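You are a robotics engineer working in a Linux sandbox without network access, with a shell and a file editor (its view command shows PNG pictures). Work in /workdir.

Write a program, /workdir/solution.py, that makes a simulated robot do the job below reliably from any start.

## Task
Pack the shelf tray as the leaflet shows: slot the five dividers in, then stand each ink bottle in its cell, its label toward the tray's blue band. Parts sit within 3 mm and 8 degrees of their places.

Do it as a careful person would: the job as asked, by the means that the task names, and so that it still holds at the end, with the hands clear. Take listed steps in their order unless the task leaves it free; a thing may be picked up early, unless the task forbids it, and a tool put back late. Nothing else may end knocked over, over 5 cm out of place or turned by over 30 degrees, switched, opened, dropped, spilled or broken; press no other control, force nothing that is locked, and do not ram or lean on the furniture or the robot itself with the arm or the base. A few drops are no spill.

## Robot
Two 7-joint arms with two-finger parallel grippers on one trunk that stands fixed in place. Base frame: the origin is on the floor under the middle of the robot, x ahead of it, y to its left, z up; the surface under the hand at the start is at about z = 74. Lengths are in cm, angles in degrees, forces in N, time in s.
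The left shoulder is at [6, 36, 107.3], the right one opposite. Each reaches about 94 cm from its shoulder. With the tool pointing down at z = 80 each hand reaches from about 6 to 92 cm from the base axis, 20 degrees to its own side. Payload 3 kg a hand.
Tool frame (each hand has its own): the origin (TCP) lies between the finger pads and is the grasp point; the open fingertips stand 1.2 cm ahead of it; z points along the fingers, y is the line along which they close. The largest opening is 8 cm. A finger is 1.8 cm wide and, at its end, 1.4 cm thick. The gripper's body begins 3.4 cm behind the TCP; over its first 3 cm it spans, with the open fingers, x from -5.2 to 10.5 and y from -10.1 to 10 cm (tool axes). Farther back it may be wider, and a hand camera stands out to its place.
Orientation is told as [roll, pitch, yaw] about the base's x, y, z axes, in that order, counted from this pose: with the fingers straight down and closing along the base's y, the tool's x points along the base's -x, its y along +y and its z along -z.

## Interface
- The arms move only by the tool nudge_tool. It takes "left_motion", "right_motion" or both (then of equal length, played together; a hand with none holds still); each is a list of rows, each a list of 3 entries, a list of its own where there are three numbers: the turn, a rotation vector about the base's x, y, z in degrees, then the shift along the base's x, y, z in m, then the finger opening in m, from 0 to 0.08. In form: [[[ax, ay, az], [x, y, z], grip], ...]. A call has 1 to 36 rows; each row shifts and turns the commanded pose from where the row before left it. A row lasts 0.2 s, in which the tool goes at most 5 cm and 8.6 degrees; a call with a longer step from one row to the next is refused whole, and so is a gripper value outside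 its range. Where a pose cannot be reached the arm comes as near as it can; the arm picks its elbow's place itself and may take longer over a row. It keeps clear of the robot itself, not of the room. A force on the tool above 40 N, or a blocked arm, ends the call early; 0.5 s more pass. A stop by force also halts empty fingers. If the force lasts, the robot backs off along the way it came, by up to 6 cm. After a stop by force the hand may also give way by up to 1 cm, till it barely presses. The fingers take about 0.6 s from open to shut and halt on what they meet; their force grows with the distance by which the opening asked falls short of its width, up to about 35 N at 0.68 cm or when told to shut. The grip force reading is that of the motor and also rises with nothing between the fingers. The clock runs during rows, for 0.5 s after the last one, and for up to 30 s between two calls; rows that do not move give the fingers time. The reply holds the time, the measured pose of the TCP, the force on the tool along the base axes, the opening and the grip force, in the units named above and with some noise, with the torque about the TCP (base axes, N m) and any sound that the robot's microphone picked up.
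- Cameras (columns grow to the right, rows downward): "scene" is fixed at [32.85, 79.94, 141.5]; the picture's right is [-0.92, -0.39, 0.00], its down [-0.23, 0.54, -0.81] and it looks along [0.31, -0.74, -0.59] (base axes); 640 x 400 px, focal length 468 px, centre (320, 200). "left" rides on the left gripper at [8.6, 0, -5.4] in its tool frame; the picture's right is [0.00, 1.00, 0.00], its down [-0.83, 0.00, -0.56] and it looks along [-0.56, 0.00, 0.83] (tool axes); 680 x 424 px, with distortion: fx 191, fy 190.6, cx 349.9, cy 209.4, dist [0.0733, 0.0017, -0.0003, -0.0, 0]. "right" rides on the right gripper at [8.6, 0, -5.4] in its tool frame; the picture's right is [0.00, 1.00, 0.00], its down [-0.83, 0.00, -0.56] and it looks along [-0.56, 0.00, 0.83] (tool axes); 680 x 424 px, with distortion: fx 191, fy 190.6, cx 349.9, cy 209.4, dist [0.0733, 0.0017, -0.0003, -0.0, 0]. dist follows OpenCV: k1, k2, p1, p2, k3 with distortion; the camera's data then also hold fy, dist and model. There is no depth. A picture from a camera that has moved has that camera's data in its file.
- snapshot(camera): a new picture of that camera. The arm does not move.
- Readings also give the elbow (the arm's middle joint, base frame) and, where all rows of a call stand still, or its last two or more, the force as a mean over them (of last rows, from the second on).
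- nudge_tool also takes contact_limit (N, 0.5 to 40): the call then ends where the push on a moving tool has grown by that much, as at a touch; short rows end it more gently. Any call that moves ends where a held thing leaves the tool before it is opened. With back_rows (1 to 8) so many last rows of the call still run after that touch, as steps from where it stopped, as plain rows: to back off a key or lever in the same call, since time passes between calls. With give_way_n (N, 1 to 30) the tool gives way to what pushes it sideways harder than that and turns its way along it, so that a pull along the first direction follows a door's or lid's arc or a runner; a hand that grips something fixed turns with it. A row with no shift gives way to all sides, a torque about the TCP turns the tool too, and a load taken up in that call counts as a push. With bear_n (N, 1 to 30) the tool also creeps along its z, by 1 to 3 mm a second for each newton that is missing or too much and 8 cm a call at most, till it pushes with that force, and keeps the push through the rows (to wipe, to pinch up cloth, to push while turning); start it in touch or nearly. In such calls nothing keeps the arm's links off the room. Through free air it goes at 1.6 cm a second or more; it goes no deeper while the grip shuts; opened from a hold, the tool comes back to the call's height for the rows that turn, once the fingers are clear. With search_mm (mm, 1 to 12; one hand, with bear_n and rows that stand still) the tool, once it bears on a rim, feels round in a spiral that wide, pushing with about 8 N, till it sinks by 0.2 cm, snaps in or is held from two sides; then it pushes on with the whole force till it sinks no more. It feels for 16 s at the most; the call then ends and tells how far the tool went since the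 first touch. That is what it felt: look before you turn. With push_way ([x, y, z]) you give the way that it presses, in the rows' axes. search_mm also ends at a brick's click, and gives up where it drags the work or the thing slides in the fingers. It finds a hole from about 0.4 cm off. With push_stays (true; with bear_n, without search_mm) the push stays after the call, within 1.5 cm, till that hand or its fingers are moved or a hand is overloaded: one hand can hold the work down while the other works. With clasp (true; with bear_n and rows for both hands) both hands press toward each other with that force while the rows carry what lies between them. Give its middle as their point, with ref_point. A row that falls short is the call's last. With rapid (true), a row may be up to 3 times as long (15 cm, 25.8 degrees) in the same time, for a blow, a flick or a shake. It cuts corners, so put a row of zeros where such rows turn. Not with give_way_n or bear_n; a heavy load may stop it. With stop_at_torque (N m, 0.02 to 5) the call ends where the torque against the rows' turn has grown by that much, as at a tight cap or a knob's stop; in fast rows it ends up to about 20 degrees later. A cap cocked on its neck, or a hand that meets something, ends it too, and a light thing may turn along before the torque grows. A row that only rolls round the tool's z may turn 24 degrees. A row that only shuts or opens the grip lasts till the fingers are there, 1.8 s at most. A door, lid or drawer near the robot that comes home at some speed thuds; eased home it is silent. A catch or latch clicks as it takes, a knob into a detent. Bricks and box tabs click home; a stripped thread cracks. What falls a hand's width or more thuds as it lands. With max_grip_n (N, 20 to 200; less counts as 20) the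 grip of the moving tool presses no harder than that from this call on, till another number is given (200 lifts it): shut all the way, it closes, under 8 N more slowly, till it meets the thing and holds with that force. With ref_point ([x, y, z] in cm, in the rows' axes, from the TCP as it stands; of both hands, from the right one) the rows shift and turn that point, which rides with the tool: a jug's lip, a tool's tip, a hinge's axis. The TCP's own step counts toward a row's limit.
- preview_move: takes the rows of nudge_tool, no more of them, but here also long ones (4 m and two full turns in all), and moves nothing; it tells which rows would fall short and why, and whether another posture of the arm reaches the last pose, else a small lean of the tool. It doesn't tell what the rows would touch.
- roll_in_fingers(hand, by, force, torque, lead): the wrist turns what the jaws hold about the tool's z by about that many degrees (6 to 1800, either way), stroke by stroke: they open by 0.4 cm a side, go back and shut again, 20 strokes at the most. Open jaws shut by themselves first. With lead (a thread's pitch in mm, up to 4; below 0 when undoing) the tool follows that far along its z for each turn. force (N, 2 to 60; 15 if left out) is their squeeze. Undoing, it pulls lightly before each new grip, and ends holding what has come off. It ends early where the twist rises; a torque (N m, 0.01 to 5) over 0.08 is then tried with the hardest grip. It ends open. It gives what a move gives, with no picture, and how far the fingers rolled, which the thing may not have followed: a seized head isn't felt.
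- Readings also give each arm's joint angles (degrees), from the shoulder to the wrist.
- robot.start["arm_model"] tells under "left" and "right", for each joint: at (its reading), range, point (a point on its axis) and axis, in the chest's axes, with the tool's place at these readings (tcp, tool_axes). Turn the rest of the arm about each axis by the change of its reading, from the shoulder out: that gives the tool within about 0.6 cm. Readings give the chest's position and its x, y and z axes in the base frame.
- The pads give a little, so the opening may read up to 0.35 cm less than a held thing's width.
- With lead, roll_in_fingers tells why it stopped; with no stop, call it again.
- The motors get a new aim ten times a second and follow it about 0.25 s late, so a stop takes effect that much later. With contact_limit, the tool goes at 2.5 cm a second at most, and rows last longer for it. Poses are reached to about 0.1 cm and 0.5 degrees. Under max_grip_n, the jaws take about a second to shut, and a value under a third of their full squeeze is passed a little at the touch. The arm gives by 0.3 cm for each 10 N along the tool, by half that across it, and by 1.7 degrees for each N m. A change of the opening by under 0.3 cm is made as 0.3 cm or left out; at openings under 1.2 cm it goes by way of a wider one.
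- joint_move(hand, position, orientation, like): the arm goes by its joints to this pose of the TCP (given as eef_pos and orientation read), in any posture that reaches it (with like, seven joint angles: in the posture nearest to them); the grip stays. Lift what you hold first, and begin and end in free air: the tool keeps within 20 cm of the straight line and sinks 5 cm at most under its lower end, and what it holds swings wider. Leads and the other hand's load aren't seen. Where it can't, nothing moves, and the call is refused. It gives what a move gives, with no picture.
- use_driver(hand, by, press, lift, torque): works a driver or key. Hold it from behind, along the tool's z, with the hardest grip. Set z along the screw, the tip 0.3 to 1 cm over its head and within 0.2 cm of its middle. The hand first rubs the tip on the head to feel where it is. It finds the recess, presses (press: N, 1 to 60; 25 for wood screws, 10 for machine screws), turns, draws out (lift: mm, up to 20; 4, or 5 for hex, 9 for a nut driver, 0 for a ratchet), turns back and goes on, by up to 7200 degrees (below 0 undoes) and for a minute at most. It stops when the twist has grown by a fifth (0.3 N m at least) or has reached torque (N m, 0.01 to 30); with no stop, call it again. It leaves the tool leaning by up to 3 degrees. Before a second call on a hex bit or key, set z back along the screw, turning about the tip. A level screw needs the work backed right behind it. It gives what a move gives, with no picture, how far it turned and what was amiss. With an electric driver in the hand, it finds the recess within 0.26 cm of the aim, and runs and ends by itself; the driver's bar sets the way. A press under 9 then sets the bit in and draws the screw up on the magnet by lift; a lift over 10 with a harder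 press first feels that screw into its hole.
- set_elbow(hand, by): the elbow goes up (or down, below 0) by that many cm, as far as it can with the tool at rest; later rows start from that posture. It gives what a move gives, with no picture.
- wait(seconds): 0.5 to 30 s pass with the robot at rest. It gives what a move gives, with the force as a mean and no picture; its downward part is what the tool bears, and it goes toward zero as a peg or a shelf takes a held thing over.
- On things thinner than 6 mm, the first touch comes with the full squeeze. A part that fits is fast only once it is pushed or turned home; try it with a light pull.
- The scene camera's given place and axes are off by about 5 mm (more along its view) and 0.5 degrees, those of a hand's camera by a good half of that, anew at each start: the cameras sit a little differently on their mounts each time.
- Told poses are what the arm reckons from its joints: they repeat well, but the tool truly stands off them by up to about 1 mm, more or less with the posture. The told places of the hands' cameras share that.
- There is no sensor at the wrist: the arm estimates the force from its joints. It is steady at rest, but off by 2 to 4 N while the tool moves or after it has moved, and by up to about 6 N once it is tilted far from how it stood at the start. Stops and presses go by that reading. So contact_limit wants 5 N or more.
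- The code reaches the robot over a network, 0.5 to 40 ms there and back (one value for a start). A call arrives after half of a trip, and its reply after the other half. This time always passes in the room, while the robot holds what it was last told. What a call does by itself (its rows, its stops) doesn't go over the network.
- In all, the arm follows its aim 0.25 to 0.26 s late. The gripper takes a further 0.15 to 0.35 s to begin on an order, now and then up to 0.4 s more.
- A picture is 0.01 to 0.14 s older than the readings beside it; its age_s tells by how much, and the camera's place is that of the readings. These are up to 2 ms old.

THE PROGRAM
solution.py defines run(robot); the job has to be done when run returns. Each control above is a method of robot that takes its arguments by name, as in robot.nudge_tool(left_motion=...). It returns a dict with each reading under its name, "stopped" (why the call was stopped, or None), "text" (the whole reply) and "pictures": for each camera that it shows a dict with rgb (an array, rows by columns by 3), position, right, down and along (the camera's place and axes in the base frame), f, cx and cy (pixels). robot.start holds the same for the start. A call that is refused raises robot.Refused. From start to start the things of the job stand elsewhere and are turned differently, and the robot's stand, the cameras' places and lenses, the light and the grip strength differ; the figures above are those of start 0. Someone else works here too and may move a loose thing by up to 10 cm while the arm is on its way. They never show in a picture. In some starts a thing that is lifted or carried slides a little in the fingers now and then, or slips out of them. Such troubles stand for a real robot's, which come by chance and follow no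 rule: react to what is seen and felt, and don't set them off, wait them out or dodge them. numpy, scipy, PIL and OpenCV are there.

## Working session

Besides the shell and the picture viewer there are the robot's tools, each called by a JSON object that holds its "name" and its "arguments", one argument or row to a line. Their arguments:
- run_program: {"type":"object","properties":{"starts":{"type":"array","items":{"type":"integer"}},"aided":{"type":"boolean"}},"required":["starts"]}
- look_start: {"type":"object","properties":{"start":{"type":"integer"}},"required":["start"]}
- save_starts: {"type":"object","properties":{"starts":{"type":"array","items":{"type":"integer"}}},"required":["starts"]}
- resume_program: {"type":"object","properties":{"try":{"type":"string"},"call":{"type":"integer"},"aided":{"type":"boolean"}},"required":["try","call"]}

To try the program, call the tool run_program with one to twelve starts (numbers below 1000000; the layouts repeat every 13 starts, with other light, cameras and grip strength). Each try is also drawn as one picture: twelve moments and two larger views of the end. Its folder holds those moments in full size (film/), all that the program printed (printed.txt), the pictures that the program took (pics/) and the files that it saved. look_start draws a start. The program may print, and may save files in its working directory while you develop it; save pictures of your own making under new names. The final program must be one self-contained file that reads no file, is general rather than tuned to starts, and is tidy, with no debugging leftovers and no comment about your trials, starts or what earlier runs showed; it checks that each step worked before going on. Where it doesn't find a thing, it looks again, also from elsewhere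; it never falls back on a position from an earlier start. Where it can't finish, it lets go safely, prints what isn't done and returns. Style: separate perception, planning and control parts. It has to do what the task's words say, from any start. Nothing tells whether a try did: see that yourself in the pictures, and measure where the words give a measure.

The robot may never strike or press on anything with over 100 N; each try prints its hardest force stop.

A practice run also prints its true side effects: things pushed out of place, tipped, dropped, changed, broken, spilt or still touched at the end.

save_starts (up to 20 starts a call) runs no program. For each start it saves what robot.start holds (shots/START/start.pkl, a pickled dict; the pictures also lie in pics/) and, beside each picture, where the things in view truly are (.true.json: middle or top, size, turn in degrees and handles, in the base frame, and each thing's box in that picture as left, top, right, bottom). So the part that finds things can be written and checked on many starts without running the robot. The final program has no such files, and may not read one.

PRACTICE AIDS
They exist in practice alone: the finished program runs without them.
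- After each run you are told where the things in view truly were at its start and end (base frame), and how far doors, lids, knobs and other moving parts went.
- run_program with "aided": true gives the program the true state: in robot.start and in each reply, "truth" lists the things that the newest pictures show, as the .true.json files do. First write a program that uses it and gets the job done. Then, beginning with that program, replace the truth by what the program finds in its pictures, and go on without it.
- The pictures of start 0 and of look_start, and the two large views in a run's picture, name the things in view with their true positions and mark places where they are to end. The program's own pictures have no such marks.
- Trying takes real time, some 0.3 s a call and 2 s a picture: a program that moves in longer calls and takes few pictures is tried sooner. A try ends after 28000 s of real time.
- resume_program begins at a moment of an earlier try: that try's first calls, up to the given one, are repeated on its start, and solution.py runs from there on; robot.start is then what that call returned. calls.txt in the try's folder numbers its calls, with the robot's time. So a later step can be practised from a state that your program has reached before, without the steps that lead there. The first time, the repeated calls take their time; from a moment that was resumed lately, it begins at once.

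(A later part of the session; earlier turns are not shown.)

```bash
cd /workdir && cat src/6_plan.py
```

```text
# ======================================================================================
# Planning: reach, clearance and paths
# ======================================================================================

HOVER = 8.0         # how high over a grasp the hand stops for a look
NEAREST = 30.0      # how near the trunk a hand may pass


def strain(hand, poses):
    """How far the arm must stretch for tool poses, and how far its last joint is from mid-range."""
    way = SHOULDER[hand] - poses[..., :3, 3] + WRIST_BEHIND * poses[..., :3, 2]
    x, y, z = np.moveaxis((way[..., None] * poses[..., :3, :3]).sum(-2), -1, 0)
    reach = np.hypot(np.hypot(x, y) - WRIST_ASIDE, z)
    return reach, np.abs(wrap(np.degrees(np.arctan2(y, x)) - TWIST_MIDDLE[hand]))


def reaches(hand, poses, spare=0.0):
    reach, twist = strain(hand, poses)
    return ((reach < FULL_REACH - spare) & (reach > LEAST_REACH) & (twist < FULL_TWIST - 4 * spare)
            & (SIDE[hand] * poses[..., 1, 3] > spare - CROSS_REACH))


def approachable(hand, poses):
    """Whether a hand can come down to poses from high above them, and stays well in front of the trunk."""
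    return reaches(hand, poses) & reaches(hand, raised(poses, HOVER + 4)) & (poses[..., 0, 3] > NEAREST + 2)


def effort(hand, poses):
    """A cost that grows toward the ends of the arm's ranges."""
    reach, twist = strain(hand, poses)
    return 0.2 * np.maximum(reach - 66, 0) + (twist / 130) ** 4


def natural_posture(hand, pose):
    """Joint angles near those with which the arm reaches a pose with its elbow up."""
    way = pose[:2, 3] - SHOULDER[hand][:2]
    heading = -SIDE[hand] * np.degrees(np.arctan2(way[1], way[0]))
    return [heading, 20.0, 0.0, 110.0, 0.0, 50.0, wrap(heading + SIDE[hand] * yaw_of(pose) + 45) - 45]


def hand_blocks(opening):
    """The fingers, their links, the gripper's body, its camera and the wrist, in the tool's frame."""
    fingers = [Block(frame(0, side * (opening / 2 + 0.7), 0.1), (0.9, 0.7, 1.1)) for side in (-1, 1)]
    links = [Block(frame(0, side * (opening / 2 + 1.6), -2.8), (1.0, 1.0, 0.6)) for side in (-1, 1)]
    return fingers + links + [Block(frame(-0.95, 0, -6.7), (4.25, 10.1, 3.3)), Block(frame(5.5, 0, -7.5), (2.3, 2.1, 1.5)),
                              Block(CAMERA_MOUNT @ frame(z=-1.25), (2.1, 2.1, 1.25)), Block(frame(z=-18.5), (5.5, 5.5, 8.5), 5.5)]


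def hand_points(opening):
    steps = (0.5, 0.5, 1.0, 1.0, 1.7, 2.2, 1.1, 3.7)
    return np.vstack([block.surface(step) for block, step in zip(hand_blocks(opening), steps)])


def clearance(points, blocks):
    """The least distance of the points from the table and the blocks, as far as it is under 5 cm."""
    least = min(5.0, points[:, 2].min() - TABLE_Z)
    low, high = points.min(0), points.max(0)
    for block in blocks:
        extent = np.abs(block.pose[:3, :3]) @ block.half + least
        if (np.abs(np.clip(block.pose[:3, 3], low, high) - block.pose[:3, 3]) < extent).all():
            least = min(least, block.distance(points).min())
    return least


def undersides(points):
    """Of the points over each small square, the lowest."""
    points = points[np.argsort(points[:, 2])]
    return points[np.unique(np.rint(points[:, :2] / 1.2) @ [1, 1000], return_index=True)[1]]


def turnings(start, end, shares):
    """Ways to turn from one orientation to another: either way round the upright, early to late or in mid-way."""
    whole = Rotation.from_matrix(end[:3, :3] @ start[:3, :3].T).as_quat()
    yaw = wrap(2 * np.degrees(np.arctan2(whole[2], whole[3])))
    swing = turn_of(frame(yaw=-yaw) @ end @ inverse(start))
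    for angle in (yaw, yaw - 360 * np.sign(yaw)):
        for share in (shares, ramp(shares, 0.25, 0.75)):
            yield turn(np.outer(share, [0, 0, angle])) @ turn(np.outer(share, swing)) @ start[:3, :3], share * np.hypot(angle, np.linalg.norm(swing))


def route(hand, start, end, points, relief, slope, height_cost):
    """A curved path between two tool poses that is no higher than it must be, with its cost; None if there is none.

    It may rise straight up from the start and sink straight down to the end."""
    s = np.linspace(0, 1, 41)
    blend = np.stack([(1 - s) ** 3, 3 * s * (1 - s) ** 2, 3 * s ** 2 * (1 - s), s ** 3], 1)
    bends = np.random.default_rng(0).normal(size=(240, 2, 2)) * np.linspace(0, 24, 240)[:, None, None]
    controls = np.linspace(start[:2, 3], end[:2, 3], 4) + np.pad(bends, ((0, 0), (1, 1), (0, 0)))
    places = blend @ controls
    run = np.pad(np.linalg.norm(np.diff(places, axis=1), axis=2).cumsum(1), ((0, 0), (1, 0)))
    best = None
    for rotations, turned in turnings(start, end, s):
        if best is not None and 0.1 * turned[-1] > best[1]:
            continue
        need = np.empty(run.shape)
        for k, rotation in enumerate(rotations):
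            low = undersides(points @ rotation.T)
            need[:, k] = (relief.at(places[:, k, :1] + low[:, 0], places[:, k, 1:] + low[:, 1]) - low[:, 2]).max(1)
        lowest = np.array([(points @ rotation[2]).min() for rotation in rotations])
        need[:, [0, -1]] = np.maximum(need[:, [0, -1]], [start[2, 3], end[2, 3]])
        way = run + 0.1 * turned
        heights = (need[:, None] - slope * np.maximum(np.abs(way[:, None] - way[..., None]) - 1.5, 0)).max(2)
        poses = np.tile(np.eye(4), (*run.shape, 1, 1))
        poses[..., :3, :3], poses[..., :2, 3], poses[..., 2, 3] = rotations, places, heights
        reach, twist = strain(hand, poses)
        limit = max(FULL_REACH, *reach[0, [0, -1]]) + 0.1, max(FULL_TWIST, *twist[0, [0, -1]]) + 1
        fine = ((reach < limit[0]) & (reach > LEAST_REACH) & (twist < limit[1]) & (heights < TABLE_Z + 45)
                & (places[..., 0] > NEAREST) & (np.abs(places[..., 1]) < 62)).all(1)
        over = np.maximum(heights + lowest - TABLE_Z - 1.5, 0)
        cost = (np.diff(way, axis=1) * (1 + height_cost * over[:, 1:])).sum(1) + np.abs(np.diff(heights, axis=1)).sum(1)
        k = np.where(fine, cost, np.inf).argmin()
        if fine[k] and (best is None or cost[k] < best[1]):
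            best = poses[k], cost[k]
    return best


def legs(start, path, end):
    """A route as legs: a straight rise or descent of some length is a leg of its own."""
    rise, descent = int(path[0, 2, 3] - start[2, 3] > 0.5), int(path[-1, 2, 3] - end[2, 3] > 0.5)
    return [path[:1]] * rise + [path if descent else [*path[:-1], end]] + [end] * descent


def paced(poses, step, swing=8.0):
    """The path through the poses in steps of at most step cm and swing degrees, gentle at both ends."""
    poses = np.asarray(poses)
    rotations = Rotation.from_matrix(poses[:, :3, :3])
    spans = np.maximum(np.linalg.norm(np.diff(poses[:, :3, 3], axis=0), axis=1) / step,
                       np.degrees((rotations[1:] * rotations[:-1].inv()).magnitude()) / swing)
    times = np.concatenate([[0], np.cumsum(spans + 1e-6)])
    shares = np.ones(int(np.ceil(times[-1])) + 1)
    shares[[0, -1]] = 0.5
    at = np.minimum(np.cumsum(shares) / shares.sum() * times[-1], times[-1])
    places = np.stack([np.interp(at, times, poses[:, k, 3]) for k in range(3)], 1)
    return [rigid(place, rotation) for place, rotation in zip(places, Slerp(times, rotations)(at).as_matrix())]


# ======================================================================================
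# Planning: grasps, moves and viewpoints
# ======================================================================================

@dataclass
class Move:
    """One pick and place: the tool's pose in the part's frame, and where the part is to go."""
    hand: str
    grasp: np.ndarray
    start: np.ndarray
    goal: np.ndarray
    cost: float


ROLLS = (0, 90, -90, 180)       # a divider rests on its foot, on one of its faces, or on its top edge


def resting(roll):
    """The pose of a divider that rests on the origin, rolled about its length."""
    height = CARD if roll % 180 else DIVIDER_HEIGHT
    return rigid([0, 0, height / 2], turn([roll, 0, 0])) @ frame(z=-DIVIDER_HEIGHT / 2)


def righted(pose, roll):
    """A divider's pose, then that pose rolled more and more toward a way of resting; none if it is far from that."""
    base = pose @ inverse(resting(roll))
    lean = np.degrees(np.arctan2(base[2, 1], base[2, 2]))
    if abs(lean) > (40 if roll % 180 else 70):
        return []
    pivot = frame(y=-np.sign(lean) * DIVIDER_HEIGHT / 2) if roll % 180 else frame(z=DIVIDER_HEIGHT)
    return [base @ pivot @ rigid([0, 0, 0], turn([-share * np.clip(lean, -45, 45), 0, 0])) @ inverse(pivot) @ resting(roll)
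            for share in ((0, 0.5, 1) if abs(lean) > 3 else (1,))]


def by_edges(part, grasp):
    """Whether a grasp takes a divider between its top edge and its foot, not by its faces."""
    return not part.is_bottle and abs(grasp[2, 1]) > 0.5


def by_body(part, grasp):
    """Whether a grasp takes a bottle by its body, not by its cap."""
    return part.is_bottle and grasp[2, 3] < SHOULDER_HEIGHT


def openings(part, grasp):
    """How wide the fingers are before they take a part, and after they let it go."""
    if part.is_bottle:
        return (6.4, 5.4) if by_body(part, grasp) else (5.0, 3.6)
    return (4.6, 4.6) if by_edges(part, grasp) else (3.0, 2.0)


def tip_depth(tilt):
    """How far the fingertips reach below the TCP."""
    return 1.2 * np.cos(np.radians(tilt)) + 0.9 * abs(np.sin(np.radians(tilt)))


def grasps(part, roll=None):
    """Tool poses in a part's frame, and what each costs.

    These are the grasps fit for packing it or, given a roll, all those from above as it rests so."""
    options = []
    if part.is_bottle and roll:
        solid = part.surface(np.eye(4))
        for tilt, side, yaw in grid(np.arange(75, 181, 15), (-1, 1), np.arange(0, 360, 90)):
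            tool = tool_frame([0, 0, SHOULDER_HEIGHT / 2], yaw, side * tilt)
            behind = -apply(inverse(tool), solid)[:, 2].min()
            options.append((tool @ frame(z=min(0.0, 2.9 - behind)), 0.05 * abs(tilt - 90)))
        for tilt, yaw in grid((-90, 90), np.arange(0, 360, 15)):
            options.append((tool_frame([0, 0, SHOULDER_HEIGHT + tip_depth(tilt) + 0.35], yaw, tilt), 2.0))
    elif part.is_bottle:
        for tilt, yaw in grid(np.arange(-70, 71, 10), np.arange(0, 360, 15)):
            options.append((tool_frame([0, 0, SHOULDER_HEIGHT + tip_depth(tilt) + 0.35], yaw, tilt),
                            0.07 * abs(tilt) + 0.3 * (yaw % 90 != 0)))
    else:
        alongs = (0, -5, 5) if part.kind == "long" else (-2.2, 2.2)
        if roll is not None:
            alongs += (-11.3, -9, 9, 11.3) if part.kind == "long" else (0, -3.9, 3.9, -4.7, 4.7)
        for tilt, yaw, along in grid(np.arange(-50, 51, 10), (0, 180), alongs):
            height = tip_depth(tilt) + 0.35 if roll in (90, -90) else DIVIDER_HEIGHT
            outward = -along * np.cos(np.radians(yaw))      # toward the camera's side
            end = min(divider_half(part.kind) - 1.8, 7)     # a hand there leaves room for the other one
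            cost = 4 * abs(outward / end - 1) if roll else 0.1 * abs(along) - 0.05 * outward
            options.append((inverse(resting(roll or 0)) @ tool_frame([along, 0, height], yaw, tilt), cost + 0.08 * abs(tilt)))
    return np.array([grasp for grasp, _ in options]), np.array([cost for _, cost in options])


def best_move(part, starts, goals, blocks, hand_costs, ceiling=np.inf, roll=None):
    """The cheapest way to take a part from one of the starts to one of the goals in one hand, or None."""
    if not starts or not goals:
        return None
    poses, costs = grasps(part, roll)
    hands = [hand_points(opening) for opening in openings(part, poses[0])]
    ends = [np.array([pose @ poses for pose in side]) for side in (starts, goals)]
    usable = [(end[..., 2, 2] < -0.25) & (np.abs(end[..., 2, 1]) < (0.25 if part.is_bottle else 0.6)) for end in ends]
    costs = costs + np.array([0.04 * gap(start, starts[0])[1] for start in starts])[:, None, None] * (roll is not None)
    costs = costs + sum(4.0 * (np.abs(ends[0] - tool).max((2, 3)) < 0.5)[:, None] for tool in part.tried)

    @functools.cache
    def room(side, index, grasp):
        return clearance(apply(ends[side][index, grasp], hands[side]), blocks)

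    options = []
    for hand, hand_cost in hand_costs.items():
        first, last = (np.where(fine & approachable(hand, end), effort(hand, end), np.inf) for end, fine in zip(ends, usable))
        total = first[:, None] + last + costs + hand_cost
        options += [(total[i, j, k], hand, i, j, k) for i, j, k in np.argwhere(total < ceiling)]
    best, least = None, 0.25 if roll is None else 0.1
    for cost, hand, i, j, k in sorted(options):
        if cost < ceiling and room(0, i, k) > least and room(1, j, k) > least:
            cost += sum(1.5 * max(0.0, 1 - value) for value in (room(0, i, k), room(1, j, k)))
            if cost < ceiling:
                best, ceiling = Move(hand, poses[k], starts[i], goals[j], cost), cost
    return best


def free_spots(blocks, near, count, least):
    """Places on the open table in easy reach of both hands, roomy ones near a point first."""
    spots = grid(np.arange(44, 76, 2.0), np.arange(-40, 31, 2.0), [TABLE_Z + 0.3])
    room = np.min([block.distance(spots) for block in blocks], axis=0)
    rank = np.minimum(room, 12) - 0.08 * np.linalg.norm(spots[:, :2] - near[:2], axis=1) - 0.06 * np.abs(spots[:, 1])
    chosen = []
    for k in np.argsort(-rank):
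        if room[k] > least and len(chosen) < count and all(np.linalg.norm(spots[k] - other) > 7 for other in chosen):
            chosen.append(spots[k])
    return [frame(x, y, TABLE_Z) for x, y, _ in chosen]


def stands(part, blocks, count=3, least=4.5, roll=0):
    """Poses in which a part can rest on the open table near where it is; a rolled bottle's cap is toward the robot."""
    if part.is_bottle and roll:
        lying = [rigid([-BOTTLE_HEIGHT / 2, 0, BOTTLE_CORNER if face % 90 else BOTTLE_HALF], turn([0, 90, 0]))
                 @ frame(yaw=face) for face in range(0, 360, 45)]
        return [spot @ frame(yaw=heading) @ pose for spot in free_spots(blocks, part.middle, count, least + 2)
                for heading in (135, 180, 225) for pose in lying]
    spots = free_spots(blocks, part.middle, count if part.is_bottle else 2 * count, least)
    poses = [spot @ frame(yaw=yaw) for spot in spots for yaw in range(0, 360, 45)]
    if part.is_bottle:
        return poses
    line = grid(np.linspace(-1, 1, 15) * divider_half(part.kind), (0,), (0.3,))
    return [pose @ resting(roll) for pose in poses if min(block.distance(apply(pose, line)).min() for block in blocks) > 4]


def staging_move(part, goals, blocks, hand_costs, roll=0):
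    """The cheapest move that puts a part on a free spot, from where one more takes it to a goal, if any is given."""
    best, ceiling = None, np.inf
    starts, roll = ([part.pose], roll or None) if part.is_bottle else (righted(part.pose, roll), roll)
    spots = stands(part, blocks, roll=roll)
    if best_move(part, starts, spots, blocks, hand_costs, roll=roll) is None:
        return None
    if goals and best_move(part, spots, goals, blocks, hand_costs) is None:
        return None
    for stand in spots:
        move = best_move(part, starts, [stand], blocks, hand_costs, ceiling, roll)
        if move is None:
            continue
        move.cost += np.dot(gap(part.pose, stand), (0.04, 0.003))
        if goals:
            onward = best_move(part, [stand], goals, blocks, {hand: 0.5 * (hand != move.hand) for hand in HANDS},
                               ceiling - move.cost)
            move.cost += onward.cost if onward else np.inf
        if move.cost < ceiling:
            best, ceiling = move, move.cost
    return best


def rack_slide(part, goals, blocks, hand_costs):
    """The cheapest slide of the long divider between its rails to where one more move takes it to a goal; or None."""
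    moves = []
    for length in (4, -4, 6.5, -6.5, 9, -9):
        way = [part.pose @ frame(x=x) for x in np.linspace(0, length, 5)]
        move = best_move(part, way[:1], way[-1:], blocks, hand_costs, roll=0)
        onward = move and best_move(part, way[-1:], goals, blocks, hand_costs)
        if onward:
            points = np.vstack([apply(move.grasp, hand_points(2.0)), grid((-LONG_HALF, LONG_HALF), (0,), (2.8,))])
            move.cost += onward.cost + 0.1 * abs(length)
            moves += [move] * all(clearance(apply(pose, points), blocks) > 0.25 for pose in way)
    return min(moves, key=lambda move: move.cost, default=None)


def way_out(hand, tool):
    """The poses by which a hand leaves a divider in the air: straight back, then to its own side."""
    back = tool @ frame(z=-4.5)
    return [back, frame(y=24 * SIDE[hand]) @ back]


def hand_over_move(part, giver, held_by, blocks):
    """How the other hand takes a held divider by its top edge; the move's start is where the two meet. Or None."""
    taker, = set(HANDS) - {giver}
    poses, costs = grasps(part, 0)
    points, bodies = hand_points(4.8), hand_blocks(4.8)
    turns = Rotation.from_euler("xyz", grid(np.arange(0, 360, 15), np.arange(-30, 31, 15), np.arange(0, 360, 15)), degrees=True)

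    def awkward(hand, tools):
        lean = np.linalg.norm(tools[..., :3, 2] - [0.15, -0.7 * SIDE[hand], -0.7], axis=-1)
        return np.where(reaches(hand, tools, 2) & (lean < 0.9), effort(hand, tools) + 4 * lean ** 2, np.inf)

    def room(tool, other):
        return clearance(apply(tool, points), [Block(other @ body.pose, body.half, body.radius) for body in bodies])

    def clear_way(hand, tool, other, meeting):
        back, aside = way_out(hand, tool)
        way = [between(back, aside, share) for share in (0, 0.1, 0.2, 0.4, 0.7, 1)]
        return (clearance(apply(tool, points), blocks) > 2 and reaches(hand, np.array(way)).all() and all(
            room(pose, other) > 1.5 and clearance(apply(pose, points), blocks + part.blocks(meeting)) > 2 for pose in way))

    lifted = [raised(pose, TABLE_Z + 50) for pose in (held_by, *poses)]
    rooms = np.array([room(tool, lifted[0]) for tool in lifted[1:]])
    fit = (rooms > 1.5) & [clearance(apply(raised(pose, TABLE_Z), points), []) > 0.8 for pose in poses]
    poses, costs = poses[fit], (costs - 1.2 * np.minimum(rooms, 4))[fit]
    for z, x, y in grid(TABLE_Z + np.array([9, 12, 15, 18, 22]), (56, 64), (0, -9, 9)):
        meetings = np.array([rigid([x, y, z], rotation) for rotation in turns.as_matrix()])
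        total = awkward(giver, meetings @ held_by)[:, None] + awkward(taker, meetings[:, None] @ poses) + costs
        for i, k in zip(*np.unravel_index(np.argsort(total, axis=None)[:12], total.shape)):
            giving, taking = meetings[i] @ held_by, meetings[i] @ poses[k]
            if (np.isfinite(total[i, k]) and clearance(part.surface(meetings[i]), blocks) > 3
                    and clear_way(giver, giving, taking, meetings[i]) and clear_way(taker, taking, giving, meetings[i])):
                return Move(taker, poses[k], meetings[i], None, total[i, k])
    return None


def drag_move(part, blocks, hand_costs):
    """The shortest drag of a lying divider, under the shut fingers, that gives one of its ends room; or None."""
    outline, end = divider_edges(part.kind, 0.8)[0], divider_half(part.kind) - 1.8
    heading = np.degrees(np.arctan2(part.pose[1, 0], part.pose[0, 0]))
    slope = np.tan(np.arccos(np.clip(abs(part.pose[2, 1]), 0.6, 1)))
    tools = [tool_frame(part.middle + [0, 0, tip_depth(0) + CARD + slope], heading + yaw) for yaw in (90, 270, 0, 180)]

    def room(pose, points):
        return min(block.distance(apply(pose, points)).min() for block in blocks)

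    least = min(0.1, room(part.pose, outline) - 0.15)
    for length, angle in grid((3, 6, 9, 12, 15), np.arange(0, 360, 30)):
        way = np.array([frame(*step * frame(yaw=heading + angle)[:2, 0]) for step in range(length + 1)])
        if not any(room(way[-1] @ part.pose, grid((x,), (0,), (0, DIVIDER_HEIGHT))) > 2.6 for x in (-end, end)):
            continue
        if any(room(shift @ part.pose, outline) < least for shift in way):
            continue
        for tool in tools:
            for hand in sorted(hand_costs, key=hand_costs.get):
                if (reaches(hand, way @ tool, 1).all()
                        and all(clearance(apply(pose, hand_points(0)), blocks) > 0.15 for pose in way @ tool)):
                    return Move(hand, inverse(part.pose) @ tool, part.pose, way[-1] @ part.pose, length)
    return None


def viewpoints(hand, target, distances, blocks, floor):
    """Tool poses, clear of everything and in reach, whose camera looks at a point from these distances."""
    points = hand_points(5.0)
    poses = []
    for yaw, tilt, below, distance in grid(np.arange(0, 360, 20), (-20, 0, 20), (0, 25), distances):
        pose = tool_frame([0, 0, 0], yaw, tilt)
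        pose[:3, 3] = target - apply(pose @ CAMERA_MOUNT, turn([below, 0, 0]) @ [0, 0, distance])
        if reaches(hand, pose, 1) and pose[0, 3] > NEAREST + 4 and abs(pose[1, 3]) < 58:
            placed = apply(pose, points)
            if placed[:, 2].min() > TABLE_Z + floor and clearance(placed, blocks) > 3:
                poses.append(pose)
    return poses


def within_reach(tools):
    """Whether a hand can come down to any of some tool poses with reach to spare and without leaning far."""
    tools = tools[tools[:, 2, 2] < -0.8]
    return any((approachable(hand, tools) & reaches(hand, tools, 1)).any() for hand in HANDS)


def wall_holds():
    """Tool poses in the tray's frame that pinch a wall between two slots, and what each costs."""
    x, y = TRAY_HALF - CARD / 2
    spots = np.vstack([grid(COLUMNS_X, (-y, y), (0, 180), (0, -30, 30)), grid((-x, x), ROWS_Y, (90, 270), (0, -30, 30))])
    return (np.array([tool_frame([u, v, TRAY_HEIGHT], yaw, tilt) for u, v, yaw, tilt in spots]),
            np.abs(spots) @ [0.1, 0, 0, 0.04])


def tray_shift(world, hand_costs, suits):
    """The smallest slide of the tray, held by a wall, to a pose that suits; None if there is none or no need."""
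    tray = world.tray
    if suits(tray):
        return None
    inside = [block for part in world.parts if part.place is not None for block in part.blocks()]
    around = [block for part in world.parts if part.is_loose for block in part.blocks()]
    around += world.fixed + rack_blocks(world.rack)
    outline, points = Block(frame(z=2.5), (*TRAY_HALF + 0.6, 1.5)).surface(1.0), hand_points(2.0)
    least = min(0.9, clearance(apply(tray, outline), around) - 0.01)
    holds, costs = wall_holds()
    free = np.array([clearance(apply(tray @ hold, points), around + inside) > 0.5 for hold in holds])
    steps = (-12, -9, -6, *range(-4, 5), 6, 9, 12)
    for shift in sorted(grid(steps, steps, range(-20, 21, 5)), key=lambda shift: np.linalg.norm(shift / [1, 1, 2])):
        way = np.array([shifted(tray, share * shift) for share in np.linspace(0, 1, 5)])
        if not suits(way[-1]) or any(clearance(apply(pose, outline), around) < least for pose in way[::-1]):
            continue
        options = [(costs[k] + cost + effort(hand, tray @ holds[k]), hand, k) for hand, cost in hand_costs.items()
                   for k in np.flatnonzero(free & approachable(hand, way[:, None] @ holds).all(0))]
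        for cost, hand, k in sorted(options):
            if all(clearance(apply(pose @ holds[k], points), around) > 0.5 for pose in way):
                return Move(hand, holds[k], tray, way[-1], cost)
    return None
```

```bash
cd /workdir && cat src/9_pack.py
```

```text
# ======================================================================================
# The job: picking and placing
# ======================================================================================

HEADROOM = 1.8      # under a carried part: more than it can slide down in the fingers
OVER_RIM = TRAY_HEIGHT - TRAY_FLOOR + HEADROOM
STEPS_PER_PLACE = 8
MOST_FAILURES = 4
MOST_SETBACKS = 30


class Handler(Scout):
    """Picks parts up and puts them down, and checks each of these steps."""

    def hover_over(self, part, move, opening):
        """Takes a hand above a part and looks whether it is still there. Returns the move's start as it is now."""
        arm, expected = self.use(move.hand), part.pose
        arm.grip = opening
        part.failures += 1
        part.tried.append(move.start @ move.grasp)
        self.fly(arm, raised(move.start @ move.grasp, HOVER))
        there = self.world.refit(part, self.look())
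        part.missing = not there
        shift, angle = gap(part.pose, expected)
        if not there or shift > 0.8 or angle > 7:
            raise Setback(f"the {part.name} is not where it was")
        part.missing = True
        return part.pose @ inverse(expected) @ move.start

    def take(self, part, move):
        """Closes the fingers on a part, after a look from above it, and checks that they hold it."""
        start = self.hover_over(part, move, openings(part, move.grasp)[0])
        arm, grasp, edgewise = self.arm, start @ move.grasp, by_edges(part, move.grasp)
        arm.glide([raised(grasp, 5), raised(grasp, 2.4)])
        if edgewise:
            arm.feel_down(3.1, press=0.08)
        else:
            arm.glide(grasp, step=0.5, touch=10)
        if arm.pose[2, 3] > grasp[2, 3] + 0.25:
            raise Setback(f"the hand met something on its way to the {part.name}")
        arm.set_fingers(0)
        if by_body(part, move.grasp):
            arm.hold = Hold(inverse(move.grasp)) if abs(arm.opening - 2 * BOTTLE_HALF) < 0.5 else None
        elif part.is_bottle:
            arm.hold = self.hold_of_bottle(part)
        elif edgewise:
            arm.hold = Hold(inverse(arm.pose) @ start) if 2.6 < arm.opening < DIVIDER_HEIGHT + 0.2 else None
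        elif self.world.is_ready(part):
            arm.hold = DividerHold(arm.picture(), part.kind, inverse(move.grasp)) if 0.1 < arm.opening < 2 * CARD else None
        else:
            arm.hold = Hold(inverse(move.grasp)) if 0.1 < arm.opening < 2.0 else None
        if arm.hold is None:
            raise Setback(f"the fingers did not get the {part.name}")
        arm.part = part
        part.held, part.place, part.missing = True, None, False

    def hold_of_bottle(self, part):
        """How a bottle sits in the fingers that have just shut on its cap; None if it doesn't."""
        view, before = self.arm.picture(), part.pose
        if abs(self.arm.opening - 2 * CAP_RADIUS + 0.1) > 0.3 or not self.world.refit(part, view):
            return None
        part.pose = part.pose @ frame(yaw=0.6 * np.clip(turn_of(inverse(part.pose) @ before)[2], -3, 3))
        return BottleHold(view, part.kind, part.pose, part.is_labelled)

    def way_to(self, goal, side):
        """The legs that bring the held part to a pose, no higher than need be; by way of a pose beside it if lower."""
        arm = self.arm
        points = np.vstack([hand_points(arm.opening), arm.part.surface(arm.hold.pose)])
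        blocks = self.obstacles(arm, arm.part)
        relief = Relief(blocks, HEADROOM, 1.5, HEADROOM)
        ways = [[goal]]
        if side is not None:
            sweep = np.array([between(side, goal, share) for share in np.linspace(0, 1, 7)]) @ inverse(arm.hold.pose)
            if reaches(arm.hand, sweep).all() and all(clearance(apply(pose, points), blocks) > 0.3 for pose in sweep):
                ways.append([side, goal])
        options = []
        for way in ways:
            tools = [pose @ inverse(arm.hold.pose) for pose in way]
            found = route(arm.hand, arm.aim, tools[0], points, relief, 1.2, 0.5)
            if found:
                cost = found[1] + 3 * (found[0][-1, 2, 3] - tools[0][2, 3]) + 8 * (len(way) - 1)
                options.append((cost, legs(arm.aim, found[0], tools[0]) + tools[1:]))
        if not options:
            raise NoPath(f"there is no path for the {arm.part.name}")
        return min(options, key=lambda option: option[0])[1]

    def carry(self, goal, side=None):
        """Carries the held part to a pose; from a fresh posture if the arm can't follow the path."""
        try:
            self.arm.glide(*self.way_to(goal, side))
        except FellShort:
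            self.arm.unwind()
            self.arm.glide(*self.way_to(goal, side))

    def check_hold(self):
        """Looks whether the held part has slid in the fingers; if it seems so, once more from a little higher."""
        arm = self.arm
        before, view = arm.hold.pose, self.look()
        shown = arm.hold.measure([view])
        shift, angle = gap(before, arm.hold.pose)
        if not shown or shift > 0.15 or angle > 1.5:
            arm.hold.pose = before
            arm.glide(raised(arm.aim, 1.5))
            arm.hold.measure([view, self.look()])

    def line_up(self, goal, height):
        """Brings the held part, as it now sits in the fingers, straight above its goal."""
        arm = self.arm
        tool = goal @ inverse(arm.hold.pose)
        room = clearance(apply(tool, hand_points(arm.opening)), self.world.blocks(arm.part))
        if not reaches(arm.hand, tool, -0.7) or room < -0.1:
            raise Setback(f"the {arm.part.name} has slid too far in the fingers")
        above = raised(tool, height)
        arm.glide(raised(above, max(0.0, arm.aim[2, 3] - above[2, 3])), above, step=1.5)

    def lower(self, goal):
        """Lowers the held part gently, a little harder once it is well in. Returns how far short it stopped."""
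        arm = self.arm
        tool = goal @ inverse(arm.hold.pose)
        if arm.glide(tool, step=0.5, touch=8) and 0.2 < arm.pose[2, 3] - tool[2, 3] < 2.8:
            arm.glide(tool, step=0.5, touch=14)
        return arm.pose[2, 3] - tool[2, 3]

    def let_go(self):
        """Opens the fingers and lifts the hand away; from a packed divider also a little aside, for a look at it."""
        arm = self.arm
        part, hold, arm.part, arm.hold = arm.part, arm.hold, None, None
        if part:
            part.held = False
        arm.set_fingers(openings(part, inverse(hold.pose))[1] if part else max(arm.grip, arm.opening + 1.5))
        up = raised(arm.aim, HOVER)
        asides = [up @ frame(y=side) for side in (3.5, -3.5) if part and not part.is_bottle and not part.is_loose]
        arm.glide([raised(arm.aim, 5), next((pose for pose in asides if reaches(arm.hand, pose)), up)])

    def pack(self, place):
        """Puts the held part into its place in the tray."""
        world, arm, part = self.world, self.arm, self.arm.part
        over = raised(world.tray @ place, OVER_RIM)
        self.carry(over, over @ frame(y=7.0 * np.sign(place[1, 3])) if part.is_bottle else None)
        for offset in ((0, 0), (0, 0), (0.2, 0.2), (-0.2, -0.2), (0.2, -0.2), (-0.2, 0.2)):
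            self.check_hold()
            if world.tray_missing:
                raise Setback("the tray is not where it was")
            goal = world.tray @ place @ frame(*offset)
            self.line_up(goal, OVER_RIM)
            try:
                if self.lower(goal) < (HEADROOM if part.is_bottle else 0.6):
                    break
            except Slipped as slip:
                print(f"Setback: {slip} just over its place.")
                break
            arm.glide(raised(arm.aim, max(0.0, over[2, 3] - part.pose[2, 3])), step=1.5)
        else:
            raise Setback(f"the {part.name} did not go in")
        part.place, part.pose, part.failures = place, world.tray @ place, 0
        self.let_go()
        if world.sits(part, self.look()) <= 0:
            self.inspect([part])

    def stand(self, goal):
        """Sets the held part down on the table. A divider is to be looked for again after that."""
        arm, part = self.arm, self.arm.part
        self.carry(raised(goal, HEADROOM))
        self.check_hold()
        self.line_up(raised(goal, 1), HEADROOM - 1)
        if not part.is_bottle:
            arm.feel_down(HEADROOM + 1.5, press=0.05)
        elif self.lower(goal) > HEADROOM:
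            raise Setback(f"the {part.name} could not be set down")
        part.pose, part.eyes = goal, []
        if part.is_upright:
            part.failures = 0
        self.let_go()
        part.missing = not (part.is_bottle and self.world.refit(part, self.look()))

    def slide_in_rack(self, move):
        """Draws the held divider along between the rack's rails, and leaves it standing there."""
        arm, part = self.arm, self.arm.part
        shift = move.goal @ inverse(move.start)
        arm.glide(raised(arm.aim, 0.2), raised(shift @ arm.aim, 0.2), step=0.5, touch=8)
        arm.glide(raised(arm.aim, -0.15))
        part.pose = frame(*part.pose[:2, 3], TABLE_Z + RACK_THICKNESS, yaw_of(part.pose))
        self.let_go()

    def set_aside(self):
        """Puts what the hand holds on the open table."""
        world, arm, part = self.world, self.arm, self.arm.part
        if world.tray_missing:
            arm.glide(raised(arm.aim, max(0.0, TABLE_Z + BOTTLE_HEIGHT + HEADROOM - part.pose[2, 3])))
            self.refind_tray([arm.picture()])
        blocks, grasp = world.blocks(part), inverse(arm.hold.pose)
        roll = 90 * (grasp[2, 2] > -0.3) if part.is_bottle else min(ROLLS, key=lambda roll: (resting(roll) @ grasp)[2, 2])
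        points = hand_points(openings(part, grasp)[1])
        for goal in sorted(stands(part, blocks, 8, 6.0, roll), key=lambda goal: np.dot(gap(goal, part.pose), (1, 0.1))):
            if approachable(arm.hand, goal @ grasp) and clearance(apply(raised(goal @ grasp, 1), points), blocks) > 0.5:
                with contextlib.suppress(NoPath):
                    return self.stand(goal)
        raise Setback(f"there is no place to put the {part.name} down")

    def hand_over(self, move):
        """Passes the held divider to the other hand, in the air."""
        giver, taker, part = self.arm, self.arms[move.hand], self.arm.part
        self.carry(move.start)
        tool = part.pose @ move.grasp
        taker.grip = 4.0
        self.fly(taker, way_out(taker.hand, tool)[1])
        try:
            taker.glide(way_out(taker.hand, tool)[0], step=2.0)
            if taker.glide(tool, step=0.5, touch=8):
                raise Setback(f"the hand met something on its way to the {part.name}")
            taker.set_fingers(0)
            if not 0.1 < taker.opening < 1.5:
                raise Setback(f"the {taker.hand} hand did not get the {part.name}")
            giver.part, giver.hold, taker.part, taker.hold = None, None, part, Hold(inverse(move.grasp))
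            self.arm = taker
        finally:
            empty = self.other(self.arm)
            empty.set_fingers(4.8)
            empty.glide(*way_out(empty.hand, empty.aim), step=2.0)
            self.use(self.arm.hand)

    def drag(self, part, move):
        """Presses the shut fingers on a lying divider and drags it over the table."""
        start = self.hover_over(part, move, 0.0)
        arm = self.arm
        arm.glide(raised(start @ move.grasp, 1.0))
        if not arm.feel_down(2.2, press=0.18):
            raise Setback(f"the fingers did not meet the {part.name}")
        arm.glide(move.goal @ inverse(move.start) @ arm.aim, step=0.5, touch=20)
        arm.glide(raised(arm.aim, HOVER))
        part.pose = move.goal

    def inspect(self, parts):
        """Looks from further sides until each of some packed parts has been seen in its place or found amiss."""
        world = self.world
        votes = dict.fromkeys(parts, 0)
        middle = np.mean([part.pose[:3, 3] for part in parts], axis=0) + [0, 0, 4]
        for view in self.views_round(middle, 3, (20, 24), floor=13):
            for part in parts:
                votes[part] += world.sits(part, view)
            if min(votes.values()) > 0 and not world.tray_missing:
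                return
        if world.tray_missing:
            raise Setback("the tray is not where it was")
        for part in parts:
            if votes[part] < 0:
                part.place, part.missing = None, True
                print(f"The {part.name} does not sit in its place.")

    def slide_tray(self, move):
        """Takes the tray by a wall and slides it a little over the table."""
        arm, world = self.use(move.hand), self.world
        arm.grip = 2.0
        self.fly(arm, raised(move.start @ move.grasp, HOVER))
        self.look()
        if world.tray_missing or gap(world.tray, move.start)[0] > 0.8:
            raise Setback("the tray is not where it was")
        arm.glide(raised(world.tray @ move.grasp, 2))
        if arm.glide(world.tray @ move.grasp, step=0.5, touch=10):
            raise Setback("the hand met something on its way to the tray")
        arm.set_fingers(0)
        grasp = inverse(world.tray) @ arm.aim
        arm.glide(raised(move.goal @ grasp, 0.05), step=0.5, touch=15)
        slid = arm.pose @ inverse(grasp)
        world.move_tray(frame(*slid[:2, 3], TABLE_Z, yaw_of(slid)))
        self.let_go()
        self.look()


class Packer(Handler):
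    """Fills the tray's places in the leaflet's order, and gets over setbacks."""

    def __init__(self, robot):
        super().__init__(robot)
        self.setbacks = 0

    def choose(self, kind, place):
        """The part to go into a place, its move, and the pose in the tray that the move ends in, if it does."""
        world = self.world
        places = [place] if kind in COLOURS else [place, place @ frame(yaw=180)]
        goals = [world.tray @ pose for pose in places]
        options = []
        for part in world.at_hand(kind):
            blocks, doubt = world.blocks(part), 2.0 * part.failures
            known = part.is_labelled or not part.is_bottle
            move = best_move(part, [part.pose], goals, blocks, self.hand_costs()) if known else None
            if move:
                options.append((move.cost + doubt, part, move, inverse(world.tray) @ move.goal))
            if move is None or (part.is_bottle and move.cost > 6):
                move = (part is world.racked().get(0) and rack_slide(part, goals, blocks, self.hand_costs())
                        or staging_move(part, goals if known else [], blocks, self.hand_costs()))
                if move:
                    options.append((move.cost + doubt + (3 if known else 8), part, move, None))
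        return min(options, key=lambda option: option[0])[1:] if options else None

    def move_away(self, bottles, roll=0):
        """Stands the first of some bottles that can be moved on a free spot; tells whether there was one.

        With a roll it is laid down instead, where it can be stood up from."""
        for part in bottles:
            blocks = self.world.blocks(part)
            move = staging_move(part, stands(part, blocks) if roll else [], blocks, self.hand_costs(), roll)
            if move:
                self.take(part, move)
                self.stand(move.goal)
                return True
        return False

    def neighbours(self, poses, but):
        """The bottles that stand next to some poses, loose and near ones first."""
        def distance(part):
            return min(gap(part.pose, pose)[0] for pose in poses)

        near = [part for part in self.world.parts if part.is_bottle and part not in but and not part.missing
                and distance(part) < 13]
        return sorted(near, key=lambda part: distance(part) + 6 * (not part.is_loose))

    def make_room(self, kind, place):
        """Moves the tray or a bottle that stands in the way of filling a place."""
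        world, parts = self.world, self.world.at_hand(kind)
        tools = place @ grasps(parts[0])[0]
        move = tray_shift(world, self.hand_costs(), lambda tray: within_reach(tray @ tools))
        if move:
            self.slide_tray(move)
        elif not self.move_away(self.neighbours([world.tray @ place] + [part.pose for part in parts], parts)):
            raise GiveUp(f"no {kind} part can be brought to its place")

    def pick_up_divider(self, part):
        """Stands a fallen divider on the table; from one hand to the other if it can't be taken by its top edge."""
        blocks = self.world.blocks(part)
        for roll in ROLLS:
            move = staging_move(part, [], blocks, self.hand_costs(), roll)
            if move:
                square = gap(move.start, part.pose)[1] < 12
                self.take(part, move)
                passing = roll and square and hand_over_move(part, move.hand, inverse(self.arm.hold.pose), blocks)
                if not passing:
                    return self.stand(move.goal)
                self.hand_over(passing)
                return self.set_aside()
        move = drag_move(part, blocks, self.hand_costs())
        if move:
            return self.drag(part, move)
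        self.clear_round(part, part.middle)

    def pick_up_bottle(self, part):
        """Stands a fallen bottle on the table. If its cap is hard to get at, it is laid elsewhere or room is made."""
        world = self.world
        if self.move_away([part]) or self.move_away([part], roll=90):
            return
        cap = apply(part.pose, [0, 0, BOTTLE_HEIGHT - 0.5])
        move = part.pose[2, 3] < TABLE_Z + 2.6 and tray_shift(
            world, self.hand_costs(), lambda tray: tray_blocks(tray, True)[0].distance(cap) > 4.5)
        if move:
            part.failures += 1
            return self.slide_tray(move)
        self.clear_round(part, cap)

    def clear_round(self, part, spot):
        """Moves a bottle away from the spot at which a fallen part is to be taken; else leaves that part for later."""
        part.failures += 1
        if not self.move_away(self.neighbours([frame(*spot)], [part])):
            part.failures = MOST_FAILURES
            raise Setback(f"the fingers can't get at the {part.name}")

    def advance(self, kind, place):
        """Takes one step toward filling a place."""
        world = self.world
        if not self.refind_tray():
            raise Setback("the tray was not found again")
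        for part in world.parts:
            if part.is_loose and part.failures < MOST_FAILURES:
                if part.missing:
                    self.locate(part)
                if part.is_loose and not world.is_ready(part):
                    return self.pick_up_bottle(part) if part.is_bottle else self.pick_up_divider(part)
        if world.packed_at(place):
            return None
        if not world.at_hand(kind):
            self.look_everywhere()
            if not world.at_hand(kind):
                raise GiveUp(f"no {kind} part is in sight")
        for part in world.at_hand(kind):
            if part.is_bottle:
                self.read_label(part)
        choice = self.choose(kind, place)
        if choice is None:
            return self.make_room(kind, place)
        part, move, ending = choice
        self.take(part, move)
        if ending is not None:
            return self.pack(ending)
        return self.stand(move.goal) if move.goal[2, 3] < TABLE_Z + RACK_THICKNESS / 2 else self.slide_in_rack(move)

    def empty_hand(self, slipped):
        """Leaves the working hand empty and clear of the things on the table."""
        arm = self.arm
        for _ in range(3):
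            if arm.part and not slipped:
                try:
                    self.set_aside()
                except Setback as setback:
                    print(f"Setback: {setback}.")
                    slipped = isinstance(setback, Slipped)
        if arm.part:
            if not slipped:
                with contextlib.suppress(Setback):
                    arm.glide(raised(arm.aim, TABLE_Z - arm.part.pose[2, 3]), step=0.5, touch=8)
            arm.part.put(frame(*arm.part.middle[:2], TABLE_Z, yaw_of(arm.part.pose)))
            arm.part.missing = True
        if arm.part or arm.pose[2, 3] < TABLE_Z + BOTTLE_HEIGHT + 3:
            self.let_go()

    def attempt(self, step, *arguments):
        """Runs a step. After a setback it frees the hand, lets things come to rest and looks again."""
        try:
            step(*arguments)
        except Setback as setback:
            print(f"Setback: {setback}.")
            self.setbacks += 1
            with contextlib.suppress(Setback):
                self.empty_hand(isinstance(setback, Slipped))
            self.robot.wait(seconds=1.5)
            self.look()

    def fill(self, kind, place):
        try:
            for _ in range(STEPS_PER_PLACE):
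                if not self.world.packed_at(place) and self.setbacks < MOST_SETBACKS:
                    self.attempt(self.advance, kind, place)
        except GiveUp as reason:
            print(f"Going on without one place: {reason}.")

    def fill_all(self, places):
        """Fills places, looks the result over and mends what is amiss; tells whether all are filled."""
        for _ in range(3):
            for part in self.world.parts:
                part.failures = 0
            for kind, place in places:
                self.fill(kind, place)
            parts = [part for part in (self.world.packed_at(place) for _, place in places) if part]
            if parts:
                self.attempt(self.inspect, parts)
            if all(self.world.packed_at(place) for _, place in places):
                return True
        return False

    def work(self):
        self.survey()
        for places in (DIVIDER_PLACES[:1], DIVIDER_PLACES, BOTTLE_PLACES):
            if not self.fill_all(places):
                return

    def finish(self):
        for hand in sorted(HANDS, key=lambda hand: hand != self.arm.hand):
            with contextlib.suppress(Setback):
                self.fly(self.arms[hand], HOME[hand], floor=13)
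        left = [f"the {kind} {'bottle' if kind in COLOURS else 'divider'} at {place[:2, 3].tolist()} in the tray"
                for kind, place in DIVIDER_PLACES + BOTTLE_PLACES if not self.world.packed_at(place)]
        print("Not done: " + "; ".join(left) if left else "The tray is packed.")


def run(robot):
    packer = Packer(robot)
    try:
        packer.work()
    except (GiveUp, Setback) as reason:
        print(f"Stopping: {reason}.")
    packer.finish()
```

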